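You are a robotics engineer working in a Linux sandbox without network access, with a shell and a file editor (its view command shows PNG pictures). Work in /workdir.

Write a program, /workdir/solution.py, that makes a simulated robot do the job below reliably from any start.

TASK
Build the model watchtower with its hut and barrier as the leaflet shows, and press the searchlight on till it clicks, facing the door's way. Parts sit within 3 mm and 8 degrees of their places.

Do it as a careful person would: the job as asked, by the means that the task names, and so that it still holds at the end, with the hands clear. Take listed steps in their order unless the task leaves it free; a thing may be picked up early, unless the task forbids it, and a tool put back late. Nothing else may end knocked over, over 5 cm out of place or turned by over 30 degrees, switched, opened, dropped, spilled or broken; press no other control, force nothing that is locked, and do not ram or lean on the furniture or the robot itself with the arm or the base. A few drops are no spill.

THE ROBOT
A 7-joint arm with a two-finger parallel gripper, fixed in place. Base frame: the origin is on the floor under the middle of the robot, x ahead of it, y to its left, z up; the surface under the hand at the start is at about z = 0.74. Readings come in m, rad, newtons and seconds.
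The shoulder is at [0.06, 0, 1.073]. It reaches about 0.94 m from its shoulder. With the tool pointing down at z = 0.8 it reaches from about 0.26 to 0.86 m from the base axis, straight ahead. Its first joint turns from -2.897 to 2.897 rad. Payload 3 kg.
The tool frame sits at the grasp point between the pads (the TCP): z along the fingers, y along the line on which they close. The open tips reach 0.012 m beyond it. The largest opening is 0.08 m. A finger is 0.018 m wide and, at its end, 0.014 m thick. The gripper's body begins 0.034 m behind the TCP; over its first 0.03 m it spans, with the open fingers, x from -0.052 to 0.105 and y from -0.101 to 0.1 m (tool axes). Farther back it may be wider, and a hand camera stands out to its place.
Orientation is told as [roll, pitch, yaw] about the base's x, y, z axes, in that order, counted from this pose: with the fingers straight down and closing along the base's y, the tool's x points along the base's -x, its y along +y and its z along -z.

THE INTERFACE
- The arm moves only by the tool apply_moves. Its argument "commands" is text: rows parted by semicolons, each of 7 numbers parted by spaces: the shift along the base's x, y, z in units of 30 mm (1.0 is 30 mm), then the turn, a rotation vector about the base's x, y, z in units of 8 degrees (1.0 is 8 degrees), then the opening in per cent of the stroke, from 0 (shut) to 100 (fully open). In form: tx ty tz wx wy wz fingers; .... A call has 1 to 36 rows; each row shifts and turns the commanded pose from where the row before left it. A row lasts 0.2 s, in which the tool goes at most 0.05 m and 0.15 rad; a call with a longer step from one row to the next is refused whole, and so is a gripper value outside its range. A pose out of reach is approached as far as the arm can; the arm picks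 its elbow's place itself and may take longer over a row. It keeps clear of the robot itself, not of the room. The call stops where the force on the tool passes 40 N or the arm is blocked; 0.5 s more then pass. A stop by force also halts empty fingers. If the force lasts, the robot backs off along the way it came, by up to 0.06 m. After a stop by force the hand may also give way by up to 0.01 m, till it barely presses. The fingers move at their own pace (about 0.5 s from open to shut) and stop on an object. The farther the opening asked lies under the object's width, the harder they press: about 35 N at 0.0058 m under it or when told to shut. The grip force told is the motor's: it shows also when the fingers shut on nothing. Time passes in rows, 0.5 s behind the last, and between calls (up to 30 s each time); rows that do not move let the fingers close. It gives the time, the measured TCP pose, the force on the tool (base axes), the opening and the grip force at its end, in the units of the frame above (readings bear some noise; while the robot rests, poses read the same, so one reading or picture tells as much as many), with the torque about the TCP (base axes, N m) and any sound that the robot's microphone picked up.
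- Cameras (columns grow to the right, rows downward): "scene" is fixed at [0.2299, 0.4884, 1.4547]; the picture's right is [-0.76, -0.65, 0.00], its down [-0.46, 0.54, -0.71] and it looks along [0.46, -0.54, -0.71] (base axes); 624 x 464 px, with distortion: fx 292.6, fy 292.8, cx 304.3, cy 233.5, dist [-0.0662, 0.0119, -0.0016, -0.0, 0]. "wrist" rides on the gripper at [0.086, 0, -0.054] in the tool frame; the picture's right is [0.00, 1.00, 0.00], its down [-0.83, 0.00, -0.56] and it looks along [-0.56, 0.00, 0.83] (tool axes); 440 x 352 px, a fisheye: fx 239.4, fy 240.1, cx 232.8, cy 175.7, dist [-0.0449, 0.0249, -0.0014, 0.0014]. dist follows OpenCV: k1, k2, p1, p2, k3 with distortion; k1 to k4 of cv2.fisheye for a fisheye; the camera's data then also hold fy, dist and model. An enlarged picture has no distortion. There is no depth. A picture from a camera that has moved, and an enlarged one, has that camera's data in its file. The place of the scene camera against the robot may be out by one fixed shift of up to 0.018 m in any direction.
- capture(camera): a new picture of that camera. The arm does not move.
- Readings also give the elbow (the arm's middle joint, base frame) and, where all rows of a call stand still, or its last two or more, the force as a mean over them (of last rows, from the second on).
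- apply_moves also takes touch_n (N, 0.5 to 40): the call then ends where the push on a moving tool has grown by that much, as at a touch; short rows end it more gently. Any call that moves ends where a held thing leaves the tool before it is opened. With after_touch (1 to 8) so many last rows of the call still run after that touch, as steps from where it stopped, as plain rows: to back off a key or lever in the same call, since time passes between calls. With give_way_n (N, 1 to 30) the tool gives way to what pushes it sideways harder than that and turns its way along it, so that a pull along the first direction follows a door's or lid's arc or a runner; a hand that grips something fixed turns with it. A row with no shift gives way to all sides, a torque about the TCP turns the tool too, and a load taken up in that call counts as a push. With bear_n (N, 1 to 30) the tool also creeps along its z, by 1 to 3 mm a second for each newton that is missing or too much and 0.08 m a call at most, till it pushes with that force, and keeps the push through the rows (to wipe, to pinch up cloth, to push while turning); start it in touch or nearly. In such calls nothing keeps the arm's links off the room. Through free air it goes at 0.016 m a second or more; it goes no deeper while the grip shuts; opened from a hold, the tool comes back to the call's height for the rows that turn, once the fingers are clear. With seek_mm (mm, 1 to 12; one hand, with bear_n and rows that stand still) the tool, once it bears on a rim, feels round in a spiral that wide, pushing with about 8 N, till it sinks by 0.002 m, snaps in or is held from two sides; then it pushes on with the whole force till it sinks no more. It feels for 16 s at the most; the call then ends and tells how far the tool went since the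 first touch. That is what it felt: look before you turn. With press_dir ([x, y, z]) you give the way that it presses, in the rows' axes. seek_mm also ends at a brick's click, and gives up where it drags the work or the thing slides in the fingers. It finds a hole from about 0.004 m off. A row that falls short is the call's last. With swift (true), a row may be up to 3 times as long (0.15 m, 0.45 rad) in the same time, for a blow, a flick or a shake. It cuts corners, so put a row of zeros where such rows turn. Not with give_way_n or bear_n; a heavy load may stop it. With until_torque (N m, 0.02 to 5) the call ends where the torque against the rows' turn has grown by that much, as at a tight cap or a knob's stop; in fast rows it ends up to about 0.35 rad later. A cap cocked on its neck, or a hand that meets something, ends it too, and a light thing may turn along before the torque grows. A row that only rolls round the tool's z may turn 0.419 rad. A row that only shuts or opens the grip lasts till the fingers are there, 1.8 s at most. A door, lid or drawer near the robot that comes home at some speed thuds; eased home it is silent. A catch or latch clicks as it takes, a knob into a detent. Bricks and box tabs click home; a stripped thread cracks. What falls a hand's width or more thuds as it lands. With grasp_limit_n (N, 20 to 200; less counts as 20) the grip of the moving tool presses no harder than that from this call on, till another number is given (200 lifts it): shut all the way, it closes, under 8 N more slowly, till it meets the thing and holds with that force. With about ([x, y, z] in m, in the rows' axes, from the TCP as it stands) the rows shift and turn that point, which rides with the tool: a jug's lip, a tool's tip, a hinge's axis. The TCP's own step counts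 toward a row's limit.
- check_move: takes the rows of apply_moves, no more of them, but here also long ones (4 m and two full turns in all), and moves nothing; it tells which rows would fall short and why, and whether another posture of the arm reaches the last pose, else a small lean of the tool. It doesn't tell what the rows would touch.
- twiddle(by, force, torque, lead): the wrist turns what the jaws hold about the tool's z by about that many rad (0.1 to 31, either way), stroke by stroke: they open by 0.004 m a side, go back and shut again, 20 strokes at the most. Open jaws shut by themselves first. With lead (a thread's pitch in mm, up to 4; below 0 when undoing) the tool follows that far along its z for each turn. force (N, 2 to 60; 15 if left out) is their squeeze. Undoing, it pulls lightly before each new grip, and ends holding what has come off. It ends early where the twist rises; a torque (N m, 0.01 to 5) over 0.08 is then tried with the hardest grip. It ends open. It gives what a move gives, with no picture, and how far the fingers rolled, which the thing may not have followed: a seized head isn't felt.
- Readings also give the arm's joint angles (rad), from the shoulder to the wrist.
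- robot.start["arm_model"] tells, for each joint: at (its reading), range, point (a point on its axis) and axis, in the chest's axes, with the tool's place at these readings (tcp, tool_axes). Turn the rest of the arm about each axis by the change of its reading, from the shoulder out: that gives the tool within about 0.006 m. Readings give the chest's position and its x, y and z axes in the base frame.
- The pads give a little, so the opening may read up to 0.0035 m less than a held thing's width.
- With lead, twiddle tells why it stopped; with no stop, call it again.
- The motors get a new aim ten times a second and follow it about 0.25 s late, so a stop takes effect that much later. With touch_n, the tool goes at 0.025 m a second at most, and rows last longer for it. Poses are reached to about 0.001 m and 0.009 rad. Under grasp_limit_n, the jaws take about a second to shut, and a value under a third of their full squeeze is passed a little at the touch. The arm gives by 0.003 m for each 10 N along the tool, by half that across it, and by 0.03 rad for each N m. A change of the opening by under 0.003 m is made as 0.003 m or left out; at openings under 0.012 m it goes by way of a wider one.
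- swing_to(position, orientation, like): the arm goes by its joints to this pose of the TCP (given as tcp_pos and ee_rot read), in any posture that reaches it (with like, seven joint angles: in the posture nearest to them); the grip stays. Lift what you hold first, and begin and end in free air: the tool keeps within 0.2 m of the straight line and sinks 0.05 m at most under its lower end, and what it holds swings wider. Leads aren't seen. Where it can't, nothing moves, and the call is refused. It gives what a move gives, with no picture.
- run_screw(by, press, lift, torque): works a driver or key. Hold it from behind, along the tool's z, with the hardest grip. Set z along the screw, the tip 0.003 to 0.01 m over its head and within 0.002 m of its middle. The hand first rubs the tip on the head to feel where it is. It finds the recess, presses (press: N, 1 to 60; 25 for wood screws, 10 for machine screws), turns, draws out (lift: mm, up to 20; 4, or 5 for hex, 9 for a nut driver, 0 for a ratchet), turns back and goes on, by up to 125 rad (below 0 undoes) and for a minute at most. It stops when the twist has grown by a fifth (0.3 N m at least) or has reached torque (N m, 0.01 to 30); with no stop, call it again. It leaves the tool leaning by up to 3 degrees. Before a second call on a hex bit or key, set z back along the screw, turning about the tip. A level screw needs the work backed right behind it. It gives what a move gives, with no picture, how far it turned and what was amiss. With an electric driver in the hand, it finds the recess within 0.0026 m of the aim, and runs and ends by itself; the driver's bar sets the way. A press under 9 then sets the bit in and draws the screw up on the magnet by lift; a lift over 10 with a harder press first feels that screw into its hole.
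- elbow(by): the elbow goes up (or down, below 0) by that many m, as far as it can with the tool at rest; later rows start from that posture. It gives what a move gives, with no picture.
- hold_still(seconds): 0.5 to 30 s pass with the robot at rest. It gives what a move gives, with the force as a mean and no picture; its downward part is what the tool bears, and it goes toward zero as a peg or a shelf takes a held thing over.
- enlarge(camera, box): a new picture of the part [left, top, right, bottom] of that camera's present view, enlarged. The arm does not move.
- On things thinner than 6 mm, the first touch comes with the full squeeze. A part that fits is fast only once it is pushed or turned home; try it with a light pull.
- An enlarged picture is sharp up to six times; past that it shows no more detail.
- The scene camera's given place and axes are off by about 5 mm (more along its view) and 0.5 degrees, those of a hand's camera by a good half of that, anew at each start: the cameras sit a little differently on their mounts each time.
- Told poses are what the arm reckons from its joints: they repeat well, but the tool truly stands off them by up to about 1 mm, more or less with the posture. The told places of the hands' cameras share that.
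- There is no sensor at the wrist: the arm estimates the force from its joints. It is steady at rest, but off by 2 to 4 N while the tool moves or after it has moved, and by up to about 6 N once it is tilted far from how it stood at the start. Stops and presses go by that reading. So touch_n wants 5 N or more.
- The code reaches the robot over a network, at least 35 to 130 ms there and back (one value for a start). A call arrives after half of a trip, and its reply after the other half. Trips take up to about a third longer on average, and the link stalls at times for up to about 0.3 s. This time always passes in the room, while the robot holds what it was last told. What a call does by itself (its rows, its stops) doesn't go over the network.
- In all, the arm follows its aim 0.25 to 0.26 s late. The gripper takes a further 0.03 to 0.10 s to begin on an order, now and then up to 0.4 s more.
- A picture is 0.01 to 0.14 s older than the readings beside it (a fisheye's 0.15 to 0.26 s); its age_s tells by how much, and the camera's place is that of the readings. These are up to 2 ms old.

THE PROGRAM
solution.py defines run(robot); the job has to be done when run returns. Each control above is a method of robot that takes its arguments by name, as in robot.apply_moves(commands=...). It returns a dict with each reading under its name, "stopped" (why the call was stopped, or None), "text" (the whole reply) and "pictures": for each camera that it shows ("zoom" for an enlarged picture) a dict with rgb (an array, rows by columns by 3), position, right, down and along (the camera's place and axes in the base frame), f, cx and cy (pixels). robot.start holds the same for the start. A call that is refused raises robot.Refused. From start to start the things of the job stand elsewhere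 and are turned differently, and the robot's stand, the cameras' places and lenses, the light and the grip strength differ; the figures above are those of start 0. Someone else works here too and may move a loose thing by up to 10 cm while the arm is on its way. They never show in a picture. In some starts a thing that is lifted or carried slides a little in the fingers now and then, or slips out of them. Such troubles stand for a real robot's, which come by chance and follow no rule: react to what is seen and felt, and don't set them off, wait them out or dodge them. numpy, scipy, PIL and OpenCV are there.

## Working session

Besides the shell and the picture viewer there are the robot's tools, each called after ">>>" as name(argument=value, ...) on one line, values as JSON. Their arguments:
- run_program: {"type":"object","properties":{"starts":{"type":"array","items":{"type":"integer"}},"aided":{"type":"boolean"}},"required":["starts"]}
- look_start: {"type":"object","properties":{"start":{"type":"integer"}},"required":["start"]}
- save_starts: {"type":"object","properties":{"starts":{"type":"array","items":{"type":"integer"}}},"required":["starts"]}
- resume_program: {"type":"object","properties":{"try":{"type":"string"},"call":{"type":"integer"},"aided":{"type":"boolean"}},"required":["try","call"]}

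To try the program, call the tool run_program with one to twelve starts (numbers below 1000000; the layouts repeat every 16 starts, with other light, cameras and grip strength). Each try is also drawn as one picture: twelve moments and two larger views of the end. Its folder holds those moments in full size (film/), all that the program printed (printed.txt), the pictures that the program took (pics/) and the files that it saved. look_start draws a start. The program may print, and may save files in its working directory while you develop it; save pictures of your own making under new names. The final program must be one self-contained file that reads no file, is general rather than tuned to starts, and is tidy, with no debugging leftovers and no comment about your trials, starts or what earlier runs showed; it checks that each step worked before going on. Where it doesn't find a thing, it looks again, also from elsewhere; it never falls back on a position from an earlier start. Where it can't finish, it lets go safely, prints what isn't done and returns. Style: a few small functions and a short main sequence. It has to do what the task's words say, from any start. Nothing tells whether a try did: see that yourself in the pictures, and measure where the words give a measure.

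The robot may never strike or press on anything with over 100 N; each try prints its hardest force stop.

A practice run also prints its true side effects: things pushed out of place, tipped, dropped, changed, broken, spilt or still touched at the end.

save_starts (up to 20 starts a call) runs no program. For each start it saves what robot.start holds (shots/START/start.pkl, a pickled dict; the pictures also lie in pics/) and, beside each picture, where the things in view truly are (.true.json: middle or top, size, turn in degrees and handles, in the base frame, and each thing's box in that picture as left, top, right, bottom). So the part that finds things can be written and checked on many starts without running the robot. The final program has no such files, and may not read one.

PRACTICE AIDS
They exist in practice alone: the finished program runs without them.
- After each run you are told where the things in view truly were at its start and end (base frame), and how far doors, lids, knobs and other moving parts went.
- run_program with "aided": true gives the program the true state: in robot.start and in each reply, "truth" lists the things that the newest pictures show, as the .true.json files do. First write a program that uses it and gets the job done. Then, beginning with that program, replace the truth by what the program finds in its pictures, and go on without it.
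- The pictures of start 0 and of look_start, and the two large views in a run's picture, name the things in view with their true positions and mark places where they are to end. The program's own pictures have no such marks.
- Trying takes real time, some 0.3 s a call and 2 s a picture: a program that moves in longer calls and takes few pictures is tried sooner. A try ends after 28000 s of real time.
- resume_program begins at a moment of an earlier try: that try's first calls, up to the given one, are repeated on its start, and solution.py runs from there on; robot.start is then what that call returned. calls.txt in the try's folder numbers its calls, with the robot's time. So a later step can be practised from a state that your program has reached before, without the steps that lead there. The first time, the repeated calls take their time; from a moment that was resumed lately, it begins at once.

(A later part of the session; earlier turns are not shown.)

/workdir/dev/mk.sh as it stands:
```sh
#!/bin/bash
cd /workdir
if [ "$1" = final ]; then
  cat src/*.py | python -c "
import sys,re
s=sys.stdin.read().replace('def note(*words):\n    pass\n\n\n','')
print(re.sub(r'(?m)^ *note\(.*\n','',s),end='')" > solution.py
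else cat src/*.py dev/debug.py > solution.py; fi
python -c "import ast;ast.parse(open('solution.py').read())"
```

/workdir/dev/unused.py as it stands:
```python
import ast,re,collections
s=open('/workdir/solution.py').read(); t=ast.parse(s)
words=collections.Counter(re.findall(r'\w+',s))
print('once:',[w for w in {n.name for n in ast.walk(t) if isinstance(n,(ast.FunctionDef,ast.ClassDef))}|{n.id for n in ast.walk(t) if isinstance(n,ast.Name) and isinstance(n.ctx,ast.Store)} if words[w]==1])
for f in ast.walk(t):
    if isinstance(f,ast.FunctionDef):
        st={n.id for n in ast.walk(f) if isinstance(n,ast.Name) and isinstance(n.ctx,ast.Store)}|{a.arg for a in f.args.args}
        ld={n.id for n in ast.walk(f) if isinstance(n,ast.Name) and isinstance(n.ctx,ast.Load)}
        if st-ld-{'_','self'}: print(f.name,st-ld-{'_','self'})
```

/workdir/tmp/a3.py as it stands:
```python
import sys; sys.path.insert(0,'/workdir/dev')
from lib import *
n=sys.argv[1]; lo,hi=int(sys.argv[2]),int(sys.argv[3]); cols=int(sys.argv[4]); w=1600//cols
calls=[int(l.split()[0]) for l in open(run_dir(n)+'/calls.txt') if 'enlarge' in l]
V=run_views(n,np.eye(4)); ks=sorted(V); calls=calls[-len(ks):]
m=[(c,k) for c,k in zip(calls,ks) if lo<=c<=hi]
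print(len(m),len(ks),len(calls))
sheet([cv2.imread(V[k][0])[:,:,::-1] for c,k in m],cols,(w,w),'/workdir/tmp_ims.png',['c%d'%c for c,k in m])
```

```bash
cd /workdir; dev/mk.sh final; python dev/unused.py; awk 'length>120' solution.py; wc solution.py; sed -n 1,200p solution.py; grep -n -E "open\(|truth|note\(|pickle|start [0-9]|debug|trial" solution.py; python -m pyflakes solution.py 2>&1 | head
```

```text
once: ['run']
 1818 11548 92337 solution.py
"""Builds the model watchtower, leaflet step by leaflet step.

Every part is a small solid model whose edges are fitted to enlarged wrist pictures. A planner picks
grasps and ways that the arm reaches and that keep the hand clear; a part that cannot go to its
place in one grasp is set down and taken anew. Shapes are given in mm, all else in m and rad.
"""
import collections
import contextlib
import copy
import functools
import itertools

import cv2
import numpy as np
from scipy.optimize import least_squares
from scipy.spatial import ConvexHull
from scipy.spatial.distance import cdist
from scipy.spatial.transform import Rotation

MM = 0.001
DEG = np.pi / 180
TABLE = 0.74


class Trouble(Exception):
    """A step did not work; the text says why."""


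class FellShort(Trouble):
    """The arm could not reach a pose, but met nothing."""


# ---------------------------------------------------------------- poses (4 x 4 matrices)

def frame(at=(0, 0, 0), turn=(0, 0, 0)):
    pose = np.eye(4)
    pose[:3, :3] = cv2.Rodrigues(np.array(turn, float))[0]
    pose[:3, 3] = at
    return pose


def spin(angle):
    return frame(turn=(0, 0, angle))


def inverse(pose):
    back = np.eye(4)
    back[:3, :3] = pose[:3, :3].T
    back[:3, 3] = -pose[:3, 3] @ pose[:3, :3]
    return back


def carry(pose, points):
    return np.asarray(points) @ pose[:3, :3].T + pose[:3, 3]


def raised(pose, height):
    return frame((0, 0, height)) @ pose


def levelled(pose):
    return frame(pose[:3, 3]) @ spin(bearing(pose[:, 0]))


def difference(start, end):
    """Shift and rotation vector, in the outer axes, that lead from one pose to another."""
    return end[:3, 3] - start[:3, 3], cv2.Rodrigues(end[:3, :3] @ start[:3, :3].T)[0].ravel()


def nudged(pose, shift, turn):
    moved = frame(turn=turn) @ pose
    moved[:3, 3] = pose[:3, 3] + shift
    return moved


def apart(one, other):
    return tuple(np.linalg.norm(part) for part in difference(one, other))


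def unit(vectors):
    return vectors / (np.linalg.norm(vectors, axis=-1, keepdims=True) + 1e-12)


def bearing(vector):
    return np.arctan2(vector[1], vector[0])


def wrapped(angle):
    return (angle + np.pi) % (2 * np.pi) - np.pi


# ---------------------------------------------------------------- solid models

def block(x, y, z):
    """Corners of a box; each argument is a (from, to) pair or a width about zero."""
    spans = [(-s / 2, s / 2) if np.isscalar(s) else s for s in (x, y, z)]
    return np.array(list(itertools.product(*spans))) * MM


def lathe(profile, sides=20):
    """Corners of a body turned about z from (radius, z) pairs."""
    angles = np.arange(sides) * 2 * np.pi / sides
    return np.array([(r * np.cos(a), r * np.sin(a), z) for r, z in profile for a in angles]) * MM


def all_round(corners, quarters=range(4)):
    return [carry(spin(q * np.pi / 2), corners) for q in quarters]


def hull_edges(hull):
    """Ends and face normals of each edge of a convex hull."""
    for face, others in enumerate(hull.neighbors):
        for other in others[others > face]:
            normals = hull.equations[[face, other], :3]
            if normals[0] @ normals[1] < 0.9999:
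                yield hull.points[np.intersect1d(*hull.simplices[[face, other]])], normals


class Shape:
    """Convex solids, given as (colour, corners, ...), with marks along their edges and spots on their skin."""

    def __init__(self, *groups, pitch=4 * MM, shade=0.0):
        self.pitch, self.shade = pitch, shade
        self.solids = [(colour, ConvexHull(corners)) for colour, *many in groups for corners in many]
        planes = [np.unique(hull.equations.round(7), axis=0) for _, hull in self.solids]
        self.planes = np.vstack(planes)
        self.first_planes = np.cumsum([0] + [len(p) for p in planes[:-1]])
        self.corners = np.vstack([hull.points[hull.vertices] for _, hull in self.solids])
        self.middle = (self.corners.min(0) + self.corners.max(0)) / 2
        self.radius = np.linalg.norm(self.corners - self.middle, axis=1).max()
        self.mark_edges(pitch)
        self.spot_skin(pitch)
        self.cloud = np.vstack([self.corners, self.marks, self.spots])

    def depth(self, points):
        """How far points lie inside the shape; below zero outside."""
        heights = points @ self.planes[:, :3].T + self.planes[:, 3]
        return -np.maximum.reduceat(heights, self.first_planes, axis=1).min(1)

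    def mark_edges(self, pitch):
        marks = []
        for _, hull in self.solids:
            for (a, b), normals in hull_edges(hull):
                length = np.linalg.norm(b - a)
                count = max(1, round(length / pitch))
                if length > 0.6 * MM:
                    marks += [np.r_[a + (b - a) * (i + 0.5) / count, (b - a) / count, normals.ravel()]
                              for i in range(count)]
        marks = np.array(marks)
        open_faces = [self.depth(marks[:, :3] + 0.05 * MM * (marks[:, a:a + 3] - marks[:, b:b + 3])) < 0
                      for a, b in ((6, 9), (9, 6))]
        marks = marks[(open_faces[0] | open_faces[1]) & (self.depth(marks[:, :3]) < 0.01 * MM)]
        self.marks, self.spans, self.sides = marks[:, :3], marks[:, 3:6], marks[:, 6:].reshape(-1, 2, 3)
        self.rounded = np.sum(self.sides[:, 0] * self.sides[:, 1], axis=1) > np.cos(19 * DEG)

    def spot_skin(self, pitch):
        random, spots, normals, colours = np.random.default_rng(0), [], [], []
        for colour, hull in self.solids:
            triangles = hull.points[hull.simplices]
            areas = np.linalg.norm(np.cross(*(triangles[:, 1:] - triangles[:, :1]).transpose(1, 0, 2)), axis=1)
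            chosen = random.choice(len(areas), int(hull.area / pitch ** 2) + 8, p=areas / areas.sum())
            spots.append(np.einsum("nk,nkd->nd", random.dirichlet([1, 1, 1], len(chosen)), triangles[chosen]))
            normals.append(hull.equations[chosen, :3])
            colours += [colour] * len(chosen)
        spots, normals = np.vstack(spots), np.vstack(normals)
        bare = self.depth(spots + 0.02 * MM * normals) < 0
        self.spots, self.normals, self.colours = spots[bare], normals[bare], np.array(colours)[bare]

    def hides(self, points, eye, margin=-0.15 * MM):
        """Which points the shape, grown by the margin, hides from the eye (all in its own axes)."""
        rays = eye - points - 0.015 * unit(eye - points)
        heights = points @ self.planes[:, :3].T + self.planes[:, 3] - margin
        slopes = rays @ self.planes[:, :3].T + 1e-12
        crossing = -heights / slopes
        enter = np.maximum.reduceat(np.where(slopes < 0, crossing, 0), self.first_planes, axis=1)
        leave = np.minimum.reduceat(np.where(slopes > 0, crossing, 1), self.first_planes, axis=1)
        return (np.maximum(enter, 0) < np.minimum(leave, 1)).any(1)

    def marks_seen_from(self, eye):
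        facing = np.einsum("nsd,nd->ns", self.sides, unit(eye - self.marks)) > 0
        seen = np.flatnonzero(np.where(self.rounded, facing[:, 0] != facing[:, 1], facing.any(1)))
        return seen[~self.hides(self.marks[seen], eye)]

    def spots_seen_from(self, eye):
        seen = np.flatnonzero(np.sum(self.normals * unit(eye - self.spots), axis=1) > 0.2)
        return seen[~self.hides(self.spots[seen], eye)]


# ---------------------------------------------------------------- the kit, the leaflet and the hand

def peg(width, depth, foot, height, x=0, y=0):
    top = foot + height
    corners = [block(width, depth, (foot - 0.15, top - 1.5)), block(width - 3, depth - 3, (top - 1.5, top))]
    return np.vstack(corners) + np.array([x, y, 0]) * MM


def pane(width, x, z):
    """A door or window on the front (-y) of a body of this width."""
    return block(x, (-width / 2 - 0.05, -width / 2 + 0.3), z)
python3.13: No module named pyflakes
```

View /workdir/runs/056_start239/film.png

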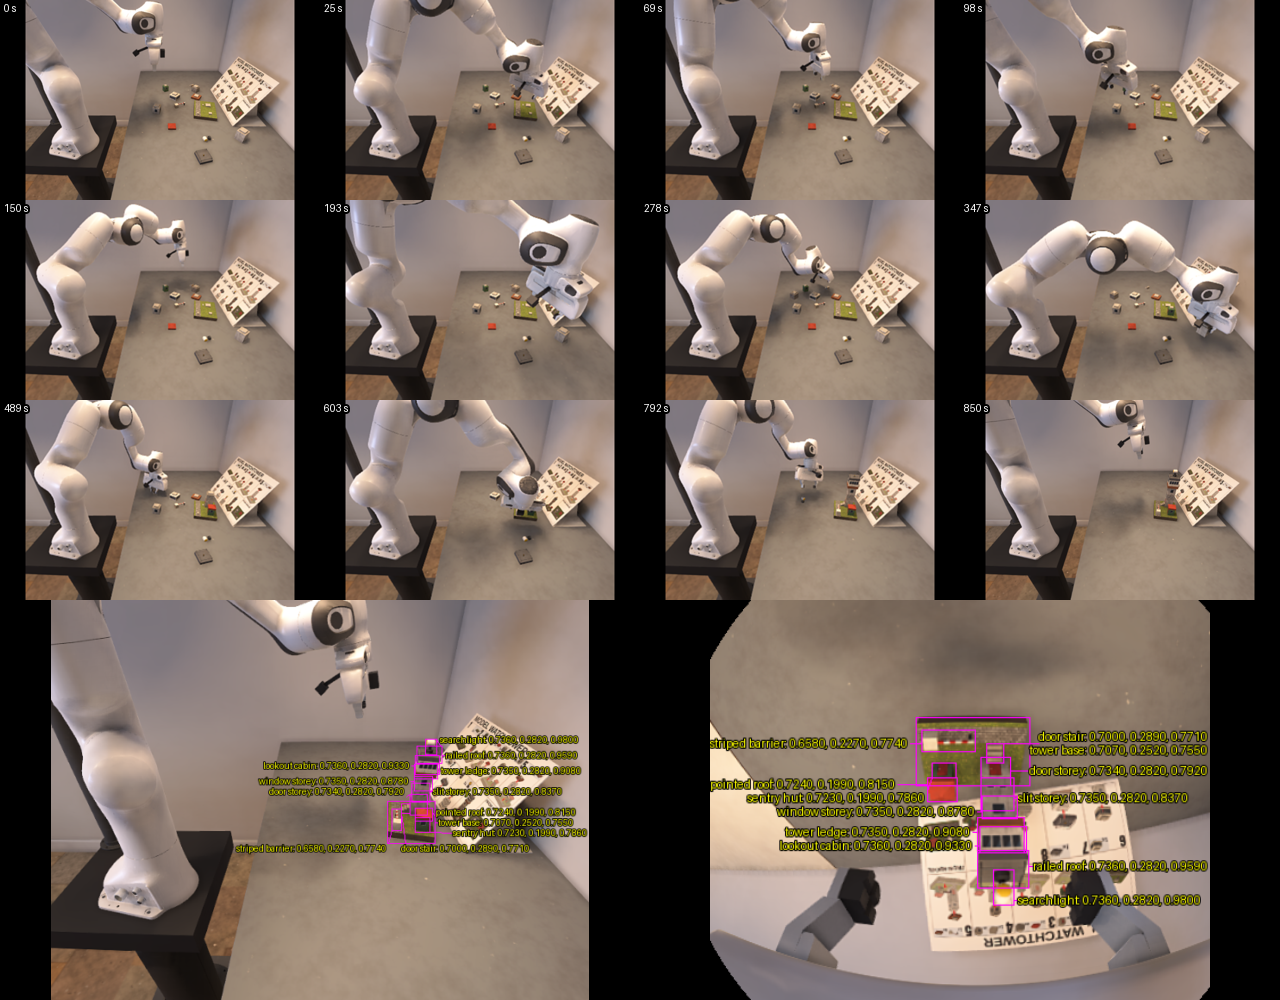

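>>> run_program(starts=[247,248,249,250,251,252,253,254,255,256,257,258])

```text
start 247: the program ran to its end; ended at 749 s after 433 calls; force stops 0; side effects: none; picture: runs/057_start247/film.png
truly, at the start (base frame, m): tower base middle [0.516, 0.029, 0.755], turned -44.0 degrees; door storey middle [0.84, -0.1, 0.77], turned 132.0 degrees; slit storey middle [0.779, 0.286, 0.763], turned 112.0 degrees; window storey middle [0.731, 0.116, 0.766], turned -4.0 degrees; tower ledge middle [0.505, 0.243, 0.751], turned 135.0 degrees; lookout cabin middle [0.647, 0.196, 0.762], turned -151.0 degrees; railed roof middle [0.485, -0.147, 0.752], turned 68.0 degrees; door stair middle [0.623, 0.366, 0.749], turned -171.0 degrees; sentry hut middle [0.754, 0.191, 0.764], turned -127.0 degrees; pointed roof middle [0.716, -0.032, 0.751], turned 132.0 degrees; striped barrier middle [0.699, -0.249, 0.752], turned -125.0 degrees; searchlight middle [0.744, 0.049, 0.75], turned -101.0 degrees
truly, at the end (base frame, m): tower base middle [0.516, 0.029, 0.755], turned -44.0 degrees; door storey middle [0.505, 0.068, 0.792], turned -44.0 degrees; slit storey middle [0.506, 0.068, 0.837], turned 136.0 degrees; window storey middle [0.506, 0.068, 0.878], turned 46.0 degrees; tower ledge middle [0.506, 0.068, 0.908], turned 46.0 degrees; lookout cabin middle [0.507, 0.068, 0.933], turned -134.0 degrees; railed roof middle [0.507, 0.068, 0.959], turned 46.0 degrees; door stair middle [0.481, 0.042, 0.771], turned -44.0 degrees; sentry hut middle [0.57, 0.016, 0.786], turned -44.0 degrees; pointed roof middle [0.571, 0.016, 0.815], turned 136.0 degrees; striped barrier middle [0.513, -0.026, 0.774], turned -43.0 degrees
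All parts are in place.

start 248: the program ran to its end; ended at 771 s after 455 calls; force stops 0; side effects: none; picture: runs/057_start248/film.png
truly, at the start (base frame, m): tower base middle [0.624, 0.146, 0.755], turned -4.0 degrees; door storey middle [0.388, -0.013, 0.77], turned -176.0 degrees; slit storey middle [0.564, 0.476, 0.763], turned -6.0 degrees; window storey middle [0.71, 0.004, 0.766], turned 119.0 degrees; tower ledge middle [0.529, 0.327, 0.751], turned 59.0 degrees; lookout cabin middle [0.727, 0.281, 0.762], turned -3.0 degrees; railed roof middle [0.768, 0.188, 0.752], turned -12.0 degrees; door stair middle [0.785, 0.452, 0.749], turned 96.0 degrees; sentry hut middle [0.636, 0.33, 0.764], turned 42.0 degrees; pointed roof middle [0.766, -0.108, 0.751], turned 88.0 degrees; striped barrier middle [0.507, -0.07, 0.752], turned -70.0 degrees; searchlight middle [0.584, -0.001, 0.75], turned -129.0 degrees
truly, at the end (base frame, m): tower base middle [0.624, 0.146, 0.755], turned -4.0 degrees; door storey middle [0.591, 0.169, 0.792], turned -4.0 degrees; slit storey middle [0.592, 0.169, 0.837], turned -4.0 degrees; window storey middle [0.592, 0.169, 0.878], turned 175.0 degrees; tower ledge middle [0.592, 0.169, 0.908], turned 85.0 degrees; lookout cabin middle [0.592, 0.169, 0.933], turned -5.0 degrees; railed roof middle [0.592, 0.169, 0.959], turned -95.0 degrees; door stair middle [0.588, 0.134, 0.771], turned -4.0 degrees; sentry hut middle [0.675, 0.17, 0.786], turned -4.0 degrees; pointed roof middle [0.675, 0.17, 0.815], turned 86.0 degrees; striped barrier middle [0.656, 0.101, 0.774], turned -5.0 degrees; searchlight middle [0.592, 0.169, 0.979], turned -5.0 degrees; leaflet middle [0.924, 0.167, 0.873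], turned -92.0 degrees
Trying anew: the door storey left the fingers.
All parts are in place.

start 249: the program ran to its end; ended at 1101 s after 556 calls; force stops 0; side effects: none; picture: runs/057_start249/film.png
truly, at the start (base frame, m): tower base middle [0.495, 0.209, 0.755], turned -165.0 degrees; door storey middle [0.418, -0.017, 0.77], turned -19.0 degrees; slit storey middle [0.639, 0.188, 0.763], turned 102.0 degrees; window storey middle [0.739, 0.131, 0.766], turned -78.0 degrees; tower ledge middle [0.732, 0.228, 0.751], turned -88.0 degrees; lookout cabin middle [0.563, 0.424, 0.762], turned 27.0 degrees; railed roof middle [0.658, 0.072, 0.752], turned 180.0 degrees; door stair middle [0.743, 0.542, 0.749], turned -175.0 degrees; sentry hut middle [0.673, 0.564, 0.764], turned 41.0 degrees; pointed roof middle [0.779, -0.076, 0.751], turned 52.0 degrees; striped barrier middle [0.572, -0.073, 0.752], turned 9.0 degrees; searchlight middle [0.587, 0.037, 0.75], turned 72.0 degrees
truly, at the end (base frame, m): tower base middle [0.494, 0.209, 0.755], turned -165.0 degrees; door storey middle [0.533, 0.198, 0.792], turned -165.0 degrees; slit storey middle [0.534, 0.199, 0.837], turned 106.0 degrees; window storey middle [0.533, 0.199, 0.878], turned -74.0 degrees; tower ledge middle [0.534, 0.199, 0.908], turned -74.0 degrees; lookout cabin middle [0.534, 0.199, 0.933], turned 16.0 degrees; railed roof middle [0.534, 0.199, 0.959], turned -164.0 degrees; door stair middle [0.524, 0.232, 0.771], turned -165.0 degrees; sentry hut middle [0.456, 0.169, 0.786], turned -165.0 degrees; pointed roof middle [0.456, 0.17, 0.815], turned 15.0 degrees; striped barrier middle [0.449, 0.24, 0.774], turned -165.0 degrees; searchlight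 middle [0.534, 0.2, 0.979], turned -164.0 degrees
All parts are in place.

start 250: the program ran to its end; ended at 741 s after 434 calls; force stops 0; side effects: none; picture: runs/057_start250/film.png
truly, at the start (base frame, m): tower base middle [0.594, 0.236, 0.755], turned -1.0 degrees; door storey middle [0.751, 0.059, 0.77], turned 43.0 degrees; slit storey middle [0.532, 0.418, 0.763], turned -10.0 degrees; window storey middle [0.651, 0.117, 0.766], turned -11.0 degrees; tower ledge middle [0.721, 0.441, 0.751], turned -94.0 degrees; lookout cabin middle [0.756, 0.353, 0.762], turned 80.0 degrees; railed roof middle [0.492, -0.088, 0.752], turned 145.0 degrees; door stair middle [0.504, 0.355, 0.749], turned -41.0 degrees; sentry hut middle [0.635, 0.553, 0.764], turned 173.0 degrees; pointed roof middle [0.885, -0.031, 0.751], turned -167.0 degrees; striped barrier middle [0.595, -0.045, 0.752], turned 175.0 degrees; searchlight middle [0.685, -0.083, 0.75], turned 69.0 degrees
truly, at the end (base frame, m): tower base middle [0.594, 0.236, 0.755], turned -2.0 degrees; door storey middle [0.56, 0.258, 0.792], turned -2.0 degrees; slit storey middle [0.56, 0.257, 0.837], turned -2.0 degrees; window storey middle [0.56, 0.257, 0.878], turned -2.0 degrees; tower ledge middle [0.56, 0.257, 0.908], turned -92.0 degrees; lookout cabin middle [0.561, 0.257, 0.933], turned 88.0 degrees; railed roof middle [0.56, 0.257, 0.959], turned 178.0 degrees; door stair middle [0.559, 0.222, 0.771], turned -2.0 degrees; sentry hut middle [0.643, 0.263, 0.786], turned -2.0 degrees; pointed roof middle [0.643, 0.263, 0.815], turned -92.0 degrees; striped barrier middle [0.628, 0.194, 0.774], turned -2.0 degrees; searchlight middle [0.56, 0.256, 0.979], turned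 -2.0 degrees
All parts are in place.

start 251: the program ran to its end; ended at 686 s after 382 calls; force stops 0; side effects: none; picture: runs/057_start251/film.png
truly, at the start (base frame, m): tower base middle [0.729, 0.183, 0.755], turned -90.0 degrees; door storey middle [0.565, -0.144, 0.77], turned -94.0 degrees; slit storey middle [0.563, 0.452, 0.763], turned 146.0 degrees; window storey middle [0.599, 0.092, 0.766], turned -8.0 degrees; tower ledge middle [0.528, 0.339, 0.751], turned -58.0 degrees; lookout cabin middle [0.76, 0.355, 0.762], turned -94.0 degrees; railed roof middle [0.704, 0.017, 0.752], turned -120.0 degrees; door stair middle [0.751, 0.467, 0.749], turned -28.0 degrees; sentry hut middle [0.572, 0.209, 0.764], turned -122.0 degrees; pointed roof middle [0.547, -0.073, 0.751], turned -114.0 degrees; striped barrier middle [0.473, 0.041, 0.752], turned -29.0 degrees; searchlight middle [0.651, -0.164, 0.75], turned 127.0 degrees
truly, at the end (base frame, m): tower base middle [0.729, 0.183, 0.755], turned -90.0 degrees; door storey middle [0.749, 0.218, 0.792], turned -90.0 degrees; slit storey middle [0.749, 0.218, 0.837], turned 90.0 degrees; window storey middle [0.749, 0.219, 0.878], turned 1.0 degrees; tower ledge middle [0.75, 0.219, 0.908], turned -89.0 degrees; lookout cabin middle [0.75, 0.219, 0.933], turned 1.0 degrees; railed roof middle [0.75, 0.219, 0.959], turned -89.0 degrees; door stair middle [0.714, 0.218, 0.771], turned -90.0 degrees; sentry hut middle [0.757, 0.136, 0.786], turned -90.0 degrees; pointed roof middle [0.756, 0.136, 0.815], turned -90.0 degrees; striped barrier middle [0.687, 0.148, 0.774], turned -89.0 degrees; searchlight middle [0.75, 0.219, 0.979], turned -88.0 degrees; leaflet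 middle [0.926, 0.165, 0.873], turned -89.0 degrees
All parts are in place.

start 252: the program ran to its end; ended at 3528 s after 1945 calls; force stops 0; side effects: tower lamp on the floor; picture: runs/057_start252/film.png
truly, at the start (base frame, m): tower base middle [0.522, 0.255, 0.755], turned -64.0 degrees; door storey middle [0.418, -0.065, 0.77], turned -52.0 degrees; slit storey middle [0.708, 0.475, 0.763], turned -140.0 degrees; window storey middle [0.761, 0.014, 0.766], turned -140.0 degrees; tower ledge middle [0.506, 0.437, 0.751], turned -59.0 degrees; lookout cabin middle [0.685, 0.287, 0.762], turned -79.0 degrees; railed roof middle [0.661, -0.191, 0.752], turned 33.0 degrees; door stair middle [0.653, 0.146, 0.749], turned -41.0 degrees; sentry hut middle [0.754, 0.294, 0.764], turned 167.0 degrees; pointed roof middle [0.568, 0.1, 0.751], turned -71.0 degrees; striped barrier middle [0.819, -0.169, 0.752], turned -88.0 degrees; searchlight middle [0.528, -0.087, 0.75], turned 20.0 degrees
truly, at the end (base frame, m): tower base middle [0.522, 0.255, 0.755], turned -64.0 degrees; door storey middle [0.525, 0.295, 0.792], turned -65.0 degrees; slit storey middle [0.525, 0.296, 0.837], turned -66.0 degrees; window storey middle [0.525, 0.296, 0.878], turned -66.0 degrees; tower ledge middle [0.525, 0.296, 0.908], turned -66.0 degrees; lookout cabin middle [0.525, 0.295, 0.933], turned -66.0 degrees; railed roof middle [0.525, 0.295, 0.959], turned 114.0 degrees; door stair middle [0.493, 0.28, 0.771], turned -64.0 degrees; sentry hut middle [0.568, 0.224, 0.786], turned -64.0 degrees; pointed roof middle [0.567, 0.224, 0.815], turned -64.0 degrees; striped barrier middle [0.499, 0.205, 0.774], turned -64.0 degrees; leaflet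 middle [0.925, 0.172, 0.873], turned -88.0 degrees
Trying anew: the striped barrier left the fingers.
Trying anew: the searchlight left the fingers.
Trying anew: the searchlight is not to be seen.
Trying anew: the searchlight is not to be seen.
Trying anew: the searchlight is not to be seen.
Trying anew: the searchlight is not to be seen.
Trying anew: the searchlight is not to be seen.
Trying anew: the searchlight is not to be seen.
Trying anew: the searchlight is not to be seen.
Trying anew: the searchlight is not to be seen.
Trying anew: the searchlight is not to be seen.
Trying anew: the searchlight is not to be seen.
Trying anew: the searchlight is not to be seen.
Trying anew: the searchlight is not to be seen.
Trying anew: the searchlight is not to be seen.
Trying anew: the searchlight is not to be seen.
Trying anew: the searchlight is not to be seen.
Giving up: many tries in a row brought no part to its seat.
Not in place: searchlight.

start 253: the program ran to its end; ended at 782 s after 453 calls; force stops 0; side effects: none; picture: runs/057_start253/film.png
truly, at the start (base frame, m): tower base middle [0.397, 0.583, 0.755], turned -50.0 degrees; door storey middle [0.305, 0.722, 0.77], turned -27.0 degrees; slit storey middle [0.22, 0.569, 0.763], turned 84.0 degrees; window storey middle [0.541, 0.41, 0.766], turned -42.0 degrees; tower ledge middle [0.551, 0.533, 0.751], turned 58.0 degrees; lookout cabin middle [0.224, 0.796, 0.762], turned 124.0 degrees; railed roof middle [0.428, 0.74, 0.752], turned -108.0 degrees; door stair middle [0.16, 0.653, 0.749], turned -82.0 degrees; sentry hut middle [0.375, 0.432, 0.764], turned -78.0 degrees; pointed roof middle [0.482, 0.675, 0.751], turned 13.0 degrees; striped barrier middle [0.344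, 0.345, 0.752], turned 158.0 degrees; searchlight middle [0.588, 0.467, 0.75], turned -175.0 degrees
truly, at the end (base frame, m): tower base middle [0.397, 0.583, 0.755], turned -50.0 degrees; door storey middle [0.391, 0.624, 0.792], turned -50.0 degrees; slit storey middle [0.391, 0.624, 0.837], turned 40.0 degrees; window storey middle [0.391, 0.624, 0.878], turned -50.0 degrees; tower ledge middle [0.391, 0.625, 0.908], turned 40.0 degrees; lookout cabin middle [0.391, 0.625, 0.933], turned 130.0 degrees; railed roof middle [0.391, 0.625, 0.959], turned -140.0 degrees; door stair middle [0.364, 0.601, 0.771], turned -50.0 degrees; sentry hut middle [0.45, 0.565, 0.786], turned -51.0 degrees; pointed roof middle [0.45, 0.565, 0.815], turned 39.0 degrees; striped barrier middle [0.388, 0.53, 0.774], turned -50.0 degrees; searchlight middle [0.391, 0.625, 0.979], turned -50.0 degrees
Trying anew: the searchlight has slid too far in the fingers.
All parts are in place.

start 254: the program ran to its end; ended at 742 s after 449 calls; force stops 0; side effects: none; picture: runs/057_start254/film.png
truly, at the start (base frame, m): tower base middle [0.693, 0.151, 0.755], turned 25.0 degrees; door storey middle [0.519, 0.132, 0.77], turned 149.0 degrees; slit storey middle [0.763, 0.38, 0.763], turned -136.0 degrees; window storey middle [0.757, -0.17, 0.766], turned 106.0 degrees; tower ledge middle [0.593, 0.496, 0.751], turned -168.0 degrees; lookout cabin middle [0.5, 0.228, 0.762], turned -123.0 degrees; railed roof middle [0.584, -0.104, 0.752], turned 8.0 degrees; door stair middle [0.585, 0.278, 0.749], turned -30.0 degrees; sentry hut middle [0.458, 0.503, 0.764], turned 54.0 degrees; pointed roof middle [0.661, 0.381, 0.751], turned 166.0 degrees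; striped barrier middle [0.759, -0.015, 0.752], turned 139.0 degrees; searchlight middle [0.42, 0.164, 0.75], turned -180.0 degrees
truly, at the end (base frame, m): tower base middle [0.693, 0.151, 0.755], turned 25.0 degrees; door storey middle [0.653, 0.155, 0.792], turned 24.0 degrees; slit storey middle [0.653, 0.154, 0.837], turned -66.0 degrees; window storey middle [0.653, 0.154, 0.878], turned 114.0 degrees; tower ledge middle [0.654, 0.154, 0.908], turned -156.0 degrees; lookout cabin middle [0.653, 0.154, 0.933], turned -156.0 degrees; railed roof middle [0.653, 0.154, 0.959], turned 24.0 degrees; door stair middle [0.668, 0.123, 0.771], turned 24.0 degrees; sentry hut middle [0.726, 0.197, 0.786], turned 25.0 degrees; pointed roof middle [0.726, 0.197, 0.815], turned 114.0 degrees; striped barrier middle [0.743, 0.127, 0.774], turned 24.0 degrees; searchlight middle [0.653, 0.153, 0.979], turned 25.0 degrees; leaflet middle [0.934, 0.225, 0.873], turned -90.0 degrees
Trying anew: the window storey has slid down and hangs by a narrower place.
Trying anew: the searchlight is not where it was.
All parts are in place.

start 255: the program ran to its end; ended at 1055 s after 427 calls; force stops 0; side effects: none; picture: runs/057_start255/film.png
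truly, at the start (base frame, m): tower base middle [0.707, 0.252, 0.755], turned -103.0 degrees; door storey middle [0.826, 0.021, 0.77], turned 124.0 degrees; slit storey middle [0.708, 0.512, 0.763], turned 42.0 degrees; window storey middle [0.412, 0.25, 0.766], turned -105.0 degrees; tower ledge middle [0.692, 0.415, 0.751], turned 57.0 degrees; lookout cabin middle [0.538, 0.404, 0.762], turned -130.0 degrees; railed roof middle [0.61, -0.083, 0.752], turned 102.0 degrees; door stair middle [0.697, 0.597, 0.749], turned -154.0 degrees; sentry hut middle [0.48, 0.523, 0.764], turned 115.0 degrees; pointed roof middle [0.492, 0.113, 0.751], turned 178.0 degrees; striped barrier middle [0.562, 0.309, 0.752], turned -157.0 degrees; searchlight middle [0.652, 0.018, 0.75], turned 121.0 degrees
truly, at the end (base frame, m): tower base middle [0.707, 0.252, 0.755], turned -103.0 degrees; door storey middle [0.734, 0.282, 0.792], turned -103.0 degrees; slit storey middle [0.735, 0.282, 0.837], turned -13.0 degrees; window storey middle [0.412, 0.25, 0.766], turned -105.0 degrees; tower ledge middle [0.692, 0.415, 0.751], turned 57.0 degrees; lookout cabin middle [0.538, 0.404, 0.762], turned -130.0 degrees; railed roof middle [0.61, -0.083, 0.752], turned 102.0 degrees; door stair middle [0.652, 0.558, 0.749], turned -150.0 degrees; sentry hut middle [0.723, 0.199, 0.786], turned -103.0 degrees; pointed roof middle [0.723, 0.199, 0.815], turned 167.0 degrees; striped barrier middle [0.562, 0.309, 0.752], turned -157.0 degrees; searchlight middle [0.652, 0.018, 0.75], turned 121.0 degrees
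Trying anew: there is no clear way for the arm.
Trying anew: there is no clear way for the arm.
Trying anew: there is no clear way for the arm.
Trying anew: there is no clear way for the arm.
Trying anew: the sentry hut left the fingers.
Trying anew: there is no clear way for the arm.
Trying anew: there is no clear way for the arm.
Trying anew: there is no clear way for the arm.
Trying anew: there is no clear way for the arm.
Trying anew: there is no clear way for the arm.
Trying anew: there is no clear way for the arm.
Trying anew: there is no clear way for the arm.
Trying anew: there is no clear way for the arm.
Trying anew: there is no clear way for the arm.
Trying anew: there is no clear way for the arm.
Trying anew: there is no clear way for the arm.
Trying anew: there is no clear way for the arm.
Trying anew: there is no clear way for the arm.
Trying anew: there is no clear way for the arm.
Trying anew: there is no clear way for the arm.
Trying anew: there is no clear way for the arm.
Giving up: many tries in a row brought no part to its seat.
Not in place: door stair, window storey, striped barrier, tower ledge, lookout cabin, railed roof, searchlight.

start 256: the program ran to its end; ended at 765 s after 418 calls; force stops 0; side effects: none; picture: runs/057_start256/film.png
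truly, at the start (base frame, m): tower base middle [0.659, 0.323, 0.755], turned -87.0 degrees; door storey middle [0.787, 0.382, 0.77], turned 105.0 degrees; slit storey middle [0.783, 0.498, 0.763], turned -30.0 degrees; window storey middle [0.592, 0.113, 0.766], turned -86.0 degrees; tower ledge middle [0.501, 0.142, 0.751], turned -23.0 degrees; lookout cabin middle [0.699, 0.48, 0.762], turned 34.0 degrees; railed roof middle [0.76, 0.163, 0.752], turned -86.0 degrees; door stair middle [0.583, 0.47, 0.749], turned 14.0 degrees; sentry hut middle [0.519, 0.354, 0.764], turned 60.0 degrees; pointed roof middle [0.769, 0.272, 0.751], turned 83.0 degrees; striped barrier middle [0.65, 0.12, 0.752], turned -86.0 degrees; searchlight middle [0.422, 0.04, 0.75], turned -114.0 degrees
truly, at the end (base frame, m): tower base middle [0.659, 0.323, 0.755], turned -87.0 degrees; door storey middle [0.678, 0.36, 0.792], turned -87.0 degrees; slit storey middle [0.678, 0.36, 0.837], turned 3.0 degrees; window storey middle [0.677, 0.36, 0.878], turned -87.0 degrees; tower ledge middle [0.677, 0.36, 0.908], turned -87.0 degrees; lookout cabin middle [0.677, 0.36, 0.933], turned 3.0 degrees; railed roof middle [0.677, 0.36, 0.959], turned -87.0 degrees; door stair middle [0.643, 0.357, 0.771], turned -87.0 degrees; sentry hut middle [0.69, 0.277, 0.786], turned -87.0 degrees; pointed roof middle [0.69, 0.277, 0.815], turned 93.0 degrees; striped barrier middle [0.619, 0.286, 0.774], turned -87.0 degrees; searchlight middle [0.677, 0.36, 0.979], turned -87.0 degrees
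Trying anew: the door stair has slid too far in the fingers.
All parts are in place.

start 257: the program ran to its end; ended at 714 s after 422 calls; force stops 0; side effects: none; picture: runs/057_start257/film.png
truly, at the start (base frame, m): tower base middle [0.6, -0.221, 0.755], turned 97.0 degrees; door storey middle [0.598, -0.484, 0.77], turned -69.0 degrees; slit storey middle [0.615, 0.026, 0.763], turned -62.0 degrees; window storey middle [0.396, -0.476, 0.766], turned 55.0 degrees; tower ledge middle [0.773, -0.295, 0.751], turned -127.0 degrees; lookout cabin middle [0.814, 0.005, 0.762], turned -55.0 degrees; railed roof middle [0.355, -0.264, 0.752], turned 141.0 degrees; door stair middle [0.639, -0.387, 0.749], turned -2.0 degrees; sentry hut middle [0.945, -0.072, 0.764], turned 104.0 degrees; pointed roof middle [0.512, -0.342, 0.751], turned -156.0 degrees; striped barrier middle [0.431, -0.382, 0.752], turned -42.0 degrees; searchlight middle [0.432, -0.624, 0.75], turned -7.0 degrees
truly, at the end (base frame, m): tower base middle [0.6, -0.221, 0.755], turned 97.0 degrees; door storey middle [0.584, -0.258, 0.792], turned 97.0 degrees; slit storey middle [0.584, -0.258, 0.837], turned -83.0 degrees; window storey middle [0.585, -0.258, 0.878], turned 97.0 degrees; tower ledge middle [0.585, -0.258, 0.908], turned -83.0 degrees; lookout cabin middle [0.585, -0.258, 0.933], turned -83.0 degrees; railed roof middle [0.584, -0.258, 0.959], turned -173.0 degrees; door stair middle [0.618, -0.254, 0.771], turned 98.0 degrees; sentry hut middle [0.566, -0.177, 0.786], turned 97.0 degrees; pointed roof middle [0.566, -0.177, 0.815], turned -173.0 degrees; striped barrier middle [0.638, -0.181, 0.774], turned 97.0 degrees; searchlight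 middle [0.585, -0.258, 0.979], turned 97.0 degrees; leaflet middle [0.833, -0.48, 0.873], turned -135.0 degrees
All parts are in place.

start 258: the program ran to its end; ended at 1139 s after 644 calls; force stops 0; side effects: none; picture: runs/057_start258/film.png
truly, at the start (base frame, m): tower base middle [0.476, 0.517, 0.755], turned -50.0 degrees; door storey middle [0.824, 0.329, 0.77], turned -14.0 degrees; slit storey middle [0.305, 0.764, 0.763], turned 115.0 degrees; window storey middle [0.432, 0.366, 0.766], turned -159.0 degrees; tower ledge middle [0.34, 0.381, 0.751], turned 47.0 degrees; lookout cabin middle [0.243, 0.538, 0.762], turned 165.0 degrees; railed roof middle [0.524, 0.646, 0.752], turned 138.0 degrees; door stair middle [0.329, 0.51, 0.749], turned -121.0 degrees; sentry hut middle [0.387, 0.717, 0.764], turned 96.0 degrees; pointed roof middle [0.616, 0.382, 0.751], turned 111.0 degrees; striped barrier middle [0.592, 0.219, 0.752], turned 164.0 degrees; searchlight middle [0.79, 0.463, 0.75], turned 51.0 degrees
truly, at the end (base frame, m): tower base middle [0.476, 0.517, 0.755], turned -51.0 degrees; door storey middle [0.469, 0.557, 0.792], turned -51.0 degrees; slit storey middle [0.469, 0.557, 0.837], turned 129.0 degrees; window storey middle [0.469, 0.556, 0.878], turned -141.0 degrees; tower ledge middle [0.47, 0.557, 0.908], turned 39.0 degrees; lookout cabin middle [0.47, 0.557, 0.933], turned 129.0 degrees; railed roof middle [0.47, 0.556, 0.959], turned 129.0 degrees; door stair middle [0.443, 0.534, 0.771], turned -51.0 degrees; sentry hut middle [0.528, 0.497, 0.786], turned -51.0 degrees; pointed roof middle [0.528, 0.497, 0.815], turned 129.0 degrees; striped barrier middle [0.465, 0.463, 0.774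], turned -51.0 degrees; searchlight middle [0.47, 0.556, 0.98], turned -51.0 degrees
Trying anew: the sentry hut is not where it was.
Trying anew: the tower ledge left the fingers.
All parts are in place.
```

View /workdir/runs/057_start247/film.png

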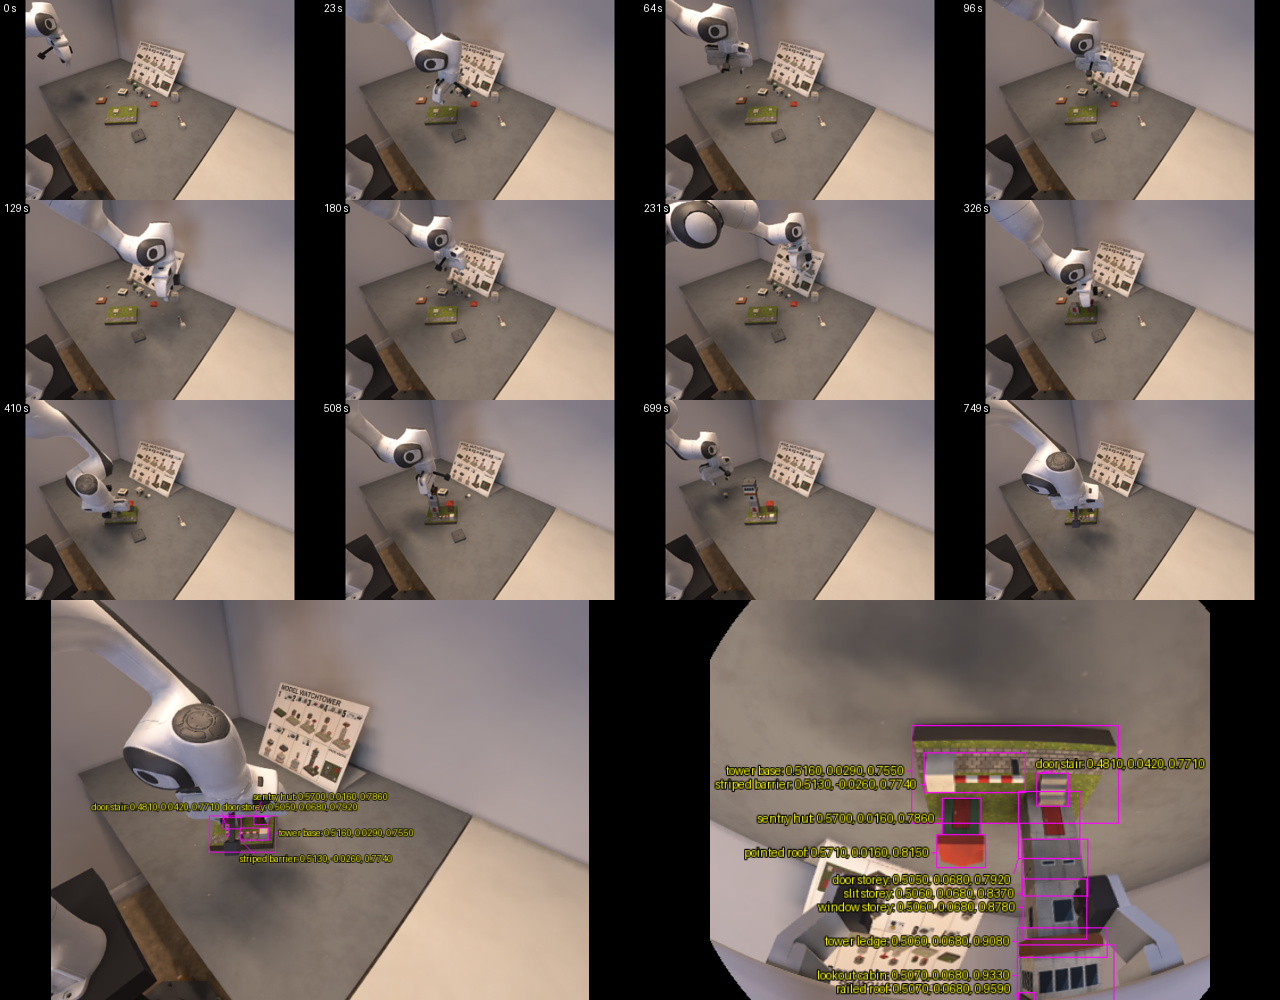

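```bash
cd /workdir; cp solution.py tmp/final_057.py; awk '{printf "%s:%s ", $1, substr($4,1,2)}' runs/057_start255/calls.txt | cut -c900-3200; echo; rm -f tmp_ims.png; OMP_NUM_THREADS=1 python tmp/a3.py 057_start255 150 330 12
```

```text
 145:sw 146:sw 147:en 148:sw 149:sw 150:en 151:ap 152:sw 153:ap 154:en 155:ap 156:sw 157:en 158:sw 159:en 160:ap 161:sw 162:en 163:sw 164:en 165:ap 166:sw 167:en 168:sw 169:en 170:ap 171:sw 172:en 173:sw 174:en 175:ap 176:sw 177:sw 178:en 179:ap 180:ap 181:ap 182:ap 183:sw 184:sw 185:sw 186:sw 187:en 188:ap 189:en 190:ap 191:ap 192:ap 193:ap 194:en 195:ap 196:sw 197:sw 198:sw 199:ap 200:en 201:ap 202:ap 203:ap 204:ap 205:ap 206:ap 207:ap 208:ap 209:sw 210:sw 211:en 212:sw 213:en 214:sw 215:sw 216:sw 217:en 218:ap 219:sw 220:en 221:ap 222:ap 223:ap 224:ap 225:ap 226:ap 227:sw 228:en 229:sw 230:en 231:ap 232:sw 233:sw 234:ap 235:en 236:sw 237:sw 238:en 239:ap 240:sw 241:sw 242:en 243:ap 244:ap 245:ap 246:ap 247:ap 248:sw 249:sw 250:sw 251:en 252:ap 253:en 254:ap 255:ap 256:ap 257:ap 258:en 259:ap 260:sw 261:en 262:ap 263:ap 264:ap 265:ap 266:ap 267:sw 268:sw 269:ap 270:en 271:ap 272:en 273:ap 274:ap 275:ap 276:ap 277:en 278:sw 279:sw 280:sw 281:sw 282:en 283:ap 284:sw 285:sw 286:en 287:ap 288:ap 289:ap 290:ap 291:sw 292:sw 293:en 294:ap 295:en 296:ap 297:ap 298:ap 299:ap 300:en 301:ap 302:sw 303:sw 304:ap 305:en 306:ap 307:ap 308:ap 309:ap 310:ap 311:sw 312:en 313:ap 314:en 315:ap 316:ap 317:ap 318:ap 319:en 320:sw 321:en 322:ap 323:sw 324:en 325:en 326:en 327:sw 328:en 329:ap 330:sw 331:en 332:en 333:en 334:sw 335:en 336:ap 337:sw 338:en 339:en 340:en 341:sw 342:en 343:ap 344:sw 345:en 346:en 347:en 348:sw 349:en 350:ap 351:sw 352:en 353:en 354:en 355:sw 356:en 357:ap 358:sw 359:en 360:en 361:en 362:sw 363:en 364:ap 365:sw 366:en 367:en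 368:en 369:sw 370:en 371:ap 372:sw 373:en 374:en 375:en 376:sw 377:en 378:ap 379:sw 380:en 381:en 382:en 383:sw 384:en 385:ap 386:sw 387:en 388:en 389:en 390:sw 391:en 392:ap 393:sw 394:en 395:en 396:en 397:sw 398:en 399:ap 400:sw 401:en 402:en 403:en 404:sw 405:en 406:ap 407:sw 408:en 409:en 410:en 411:sw 412:en 413:ap 414:sw 415:en 416:en 417:en 418:sw 419:en 420:ap 421:sw 422:en 423:en 424:en 425:sw 426:en 427:ap 

45 144 144
```

```bash
cd /workdir; rm -f tmp_ims.png; OMP_NUM_THREADS=1 python tmp/a3.py 057_start247 412 440 6; dev/mk.sh; cat >> solution.py <<'E'
_adv=advance
def advance(b):
    if _N[0]>200: raise SystemError('dev stop')
    _adv(b)
E
```

```text
8 111 111
```

View /workdir/tmp_ims.png

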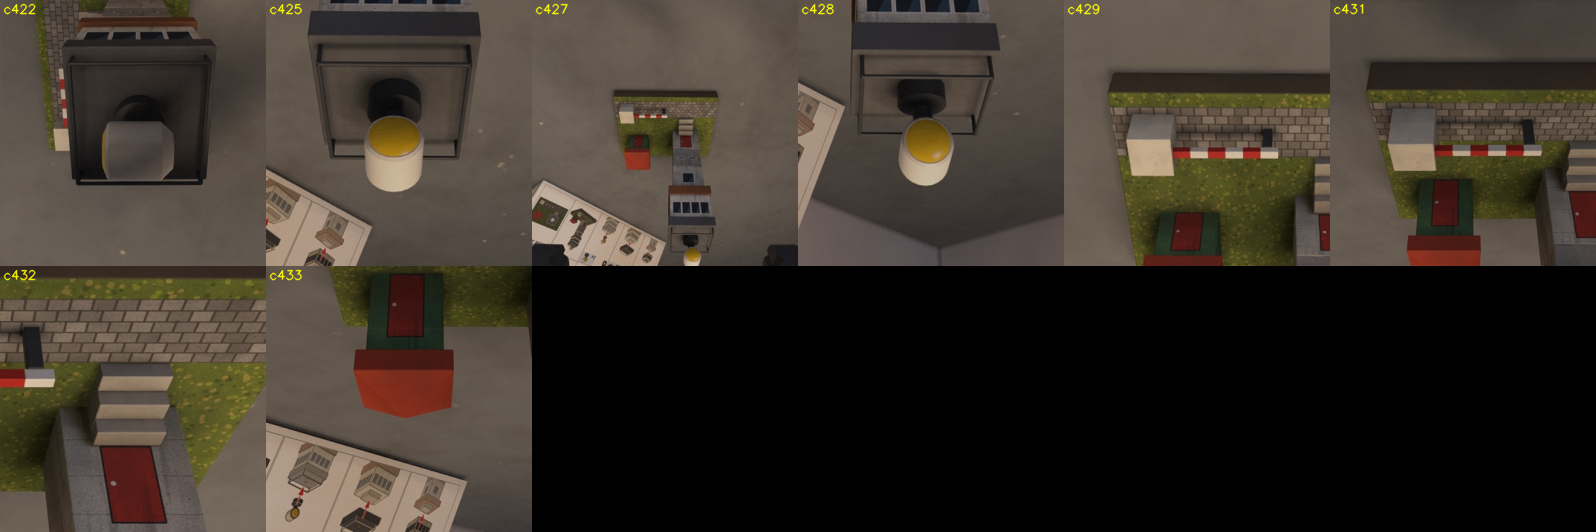

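>>> run_program(starts=[255])

```text
start 255: the program ran to its end; ended at 467 s after 205 calls; force stops 0; side effects: none; picture: runs/058_start255/film.png
truly, at the start (base frame, m): tower base middle [0.707, 0.252, 0.755], turned -103.0 degrees; door storey middle [0.826, 0.021, 0.77], turned 124.0 degrees; slit storey middle [0.708, 0.512, 0.763], turned 42.0 degrees; window storey middle [0.412, 0.25, 0.766], turned -105.0 degrees; tower ledge middle [0.692, 0.415, 0.751], turned 57.0 degrees; lookout cabin middle [0.538, 0.404, 0.762], turned -130.0 degrees; railed roof middle [0.61, -0.083, 0.752], turned 102.0 degrees; door stair middle [0.697, 0.597, 0.749], turned -154.0 degrees; sentry hut middle [0.48, 0.523, 0.764], turned 115.0 degrees; pointed roof middle [0.492, 0.113, 0.751], turned 178.0 degrees; striped barrier middle [0.562, 0.309, 0.752], turned -157.0 degrees; searchlight middle [0.652, 0.018, 0.75], turned 121.0 degrees
truly, at the end (base frame, m): tower base middle [0.707, 0.252, 0.755], turned -103.0 degrees; door storey middle [0.826, 0.021, 0.77], turned 124.0 degrees; slit storey middle [0.55, 0.202, 0.763], turned 20.0 degrees; window storey middle [0.412, 0.25, 0.766], turned -105.0 degrees; tower ledge middle [0.692, 0.415, 0.751], turned 57.0 degrees; lookout cabin middle [0.538, 0.404, 0.762], turned -130.0 degrees; railed roof middle [0.61, -0.083, 0.752], turned 102.0 degrees; door stair middle [0.652, 0.557, 0.749], turned -148.0 degrees; sentry hut middle [0.723, 0.199, 0.786], turned -103.0 degrees; pointed roof middle [0.492, 0.113, 0.751], turned 178.0 degrees; striped barrier middle [0.562, 0.309, 0.752], turned -157.0 degrees; searchlight middle [0.652, 0.018, 0.75], turned 121.0 degrees; leaflet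 middle [0.922, 0.315, 0.873], turned -91.0 degrees
cpu 171 built 1 ['stop:storey', 'drag:stair', 'EXC SystemError: dev stop']
```

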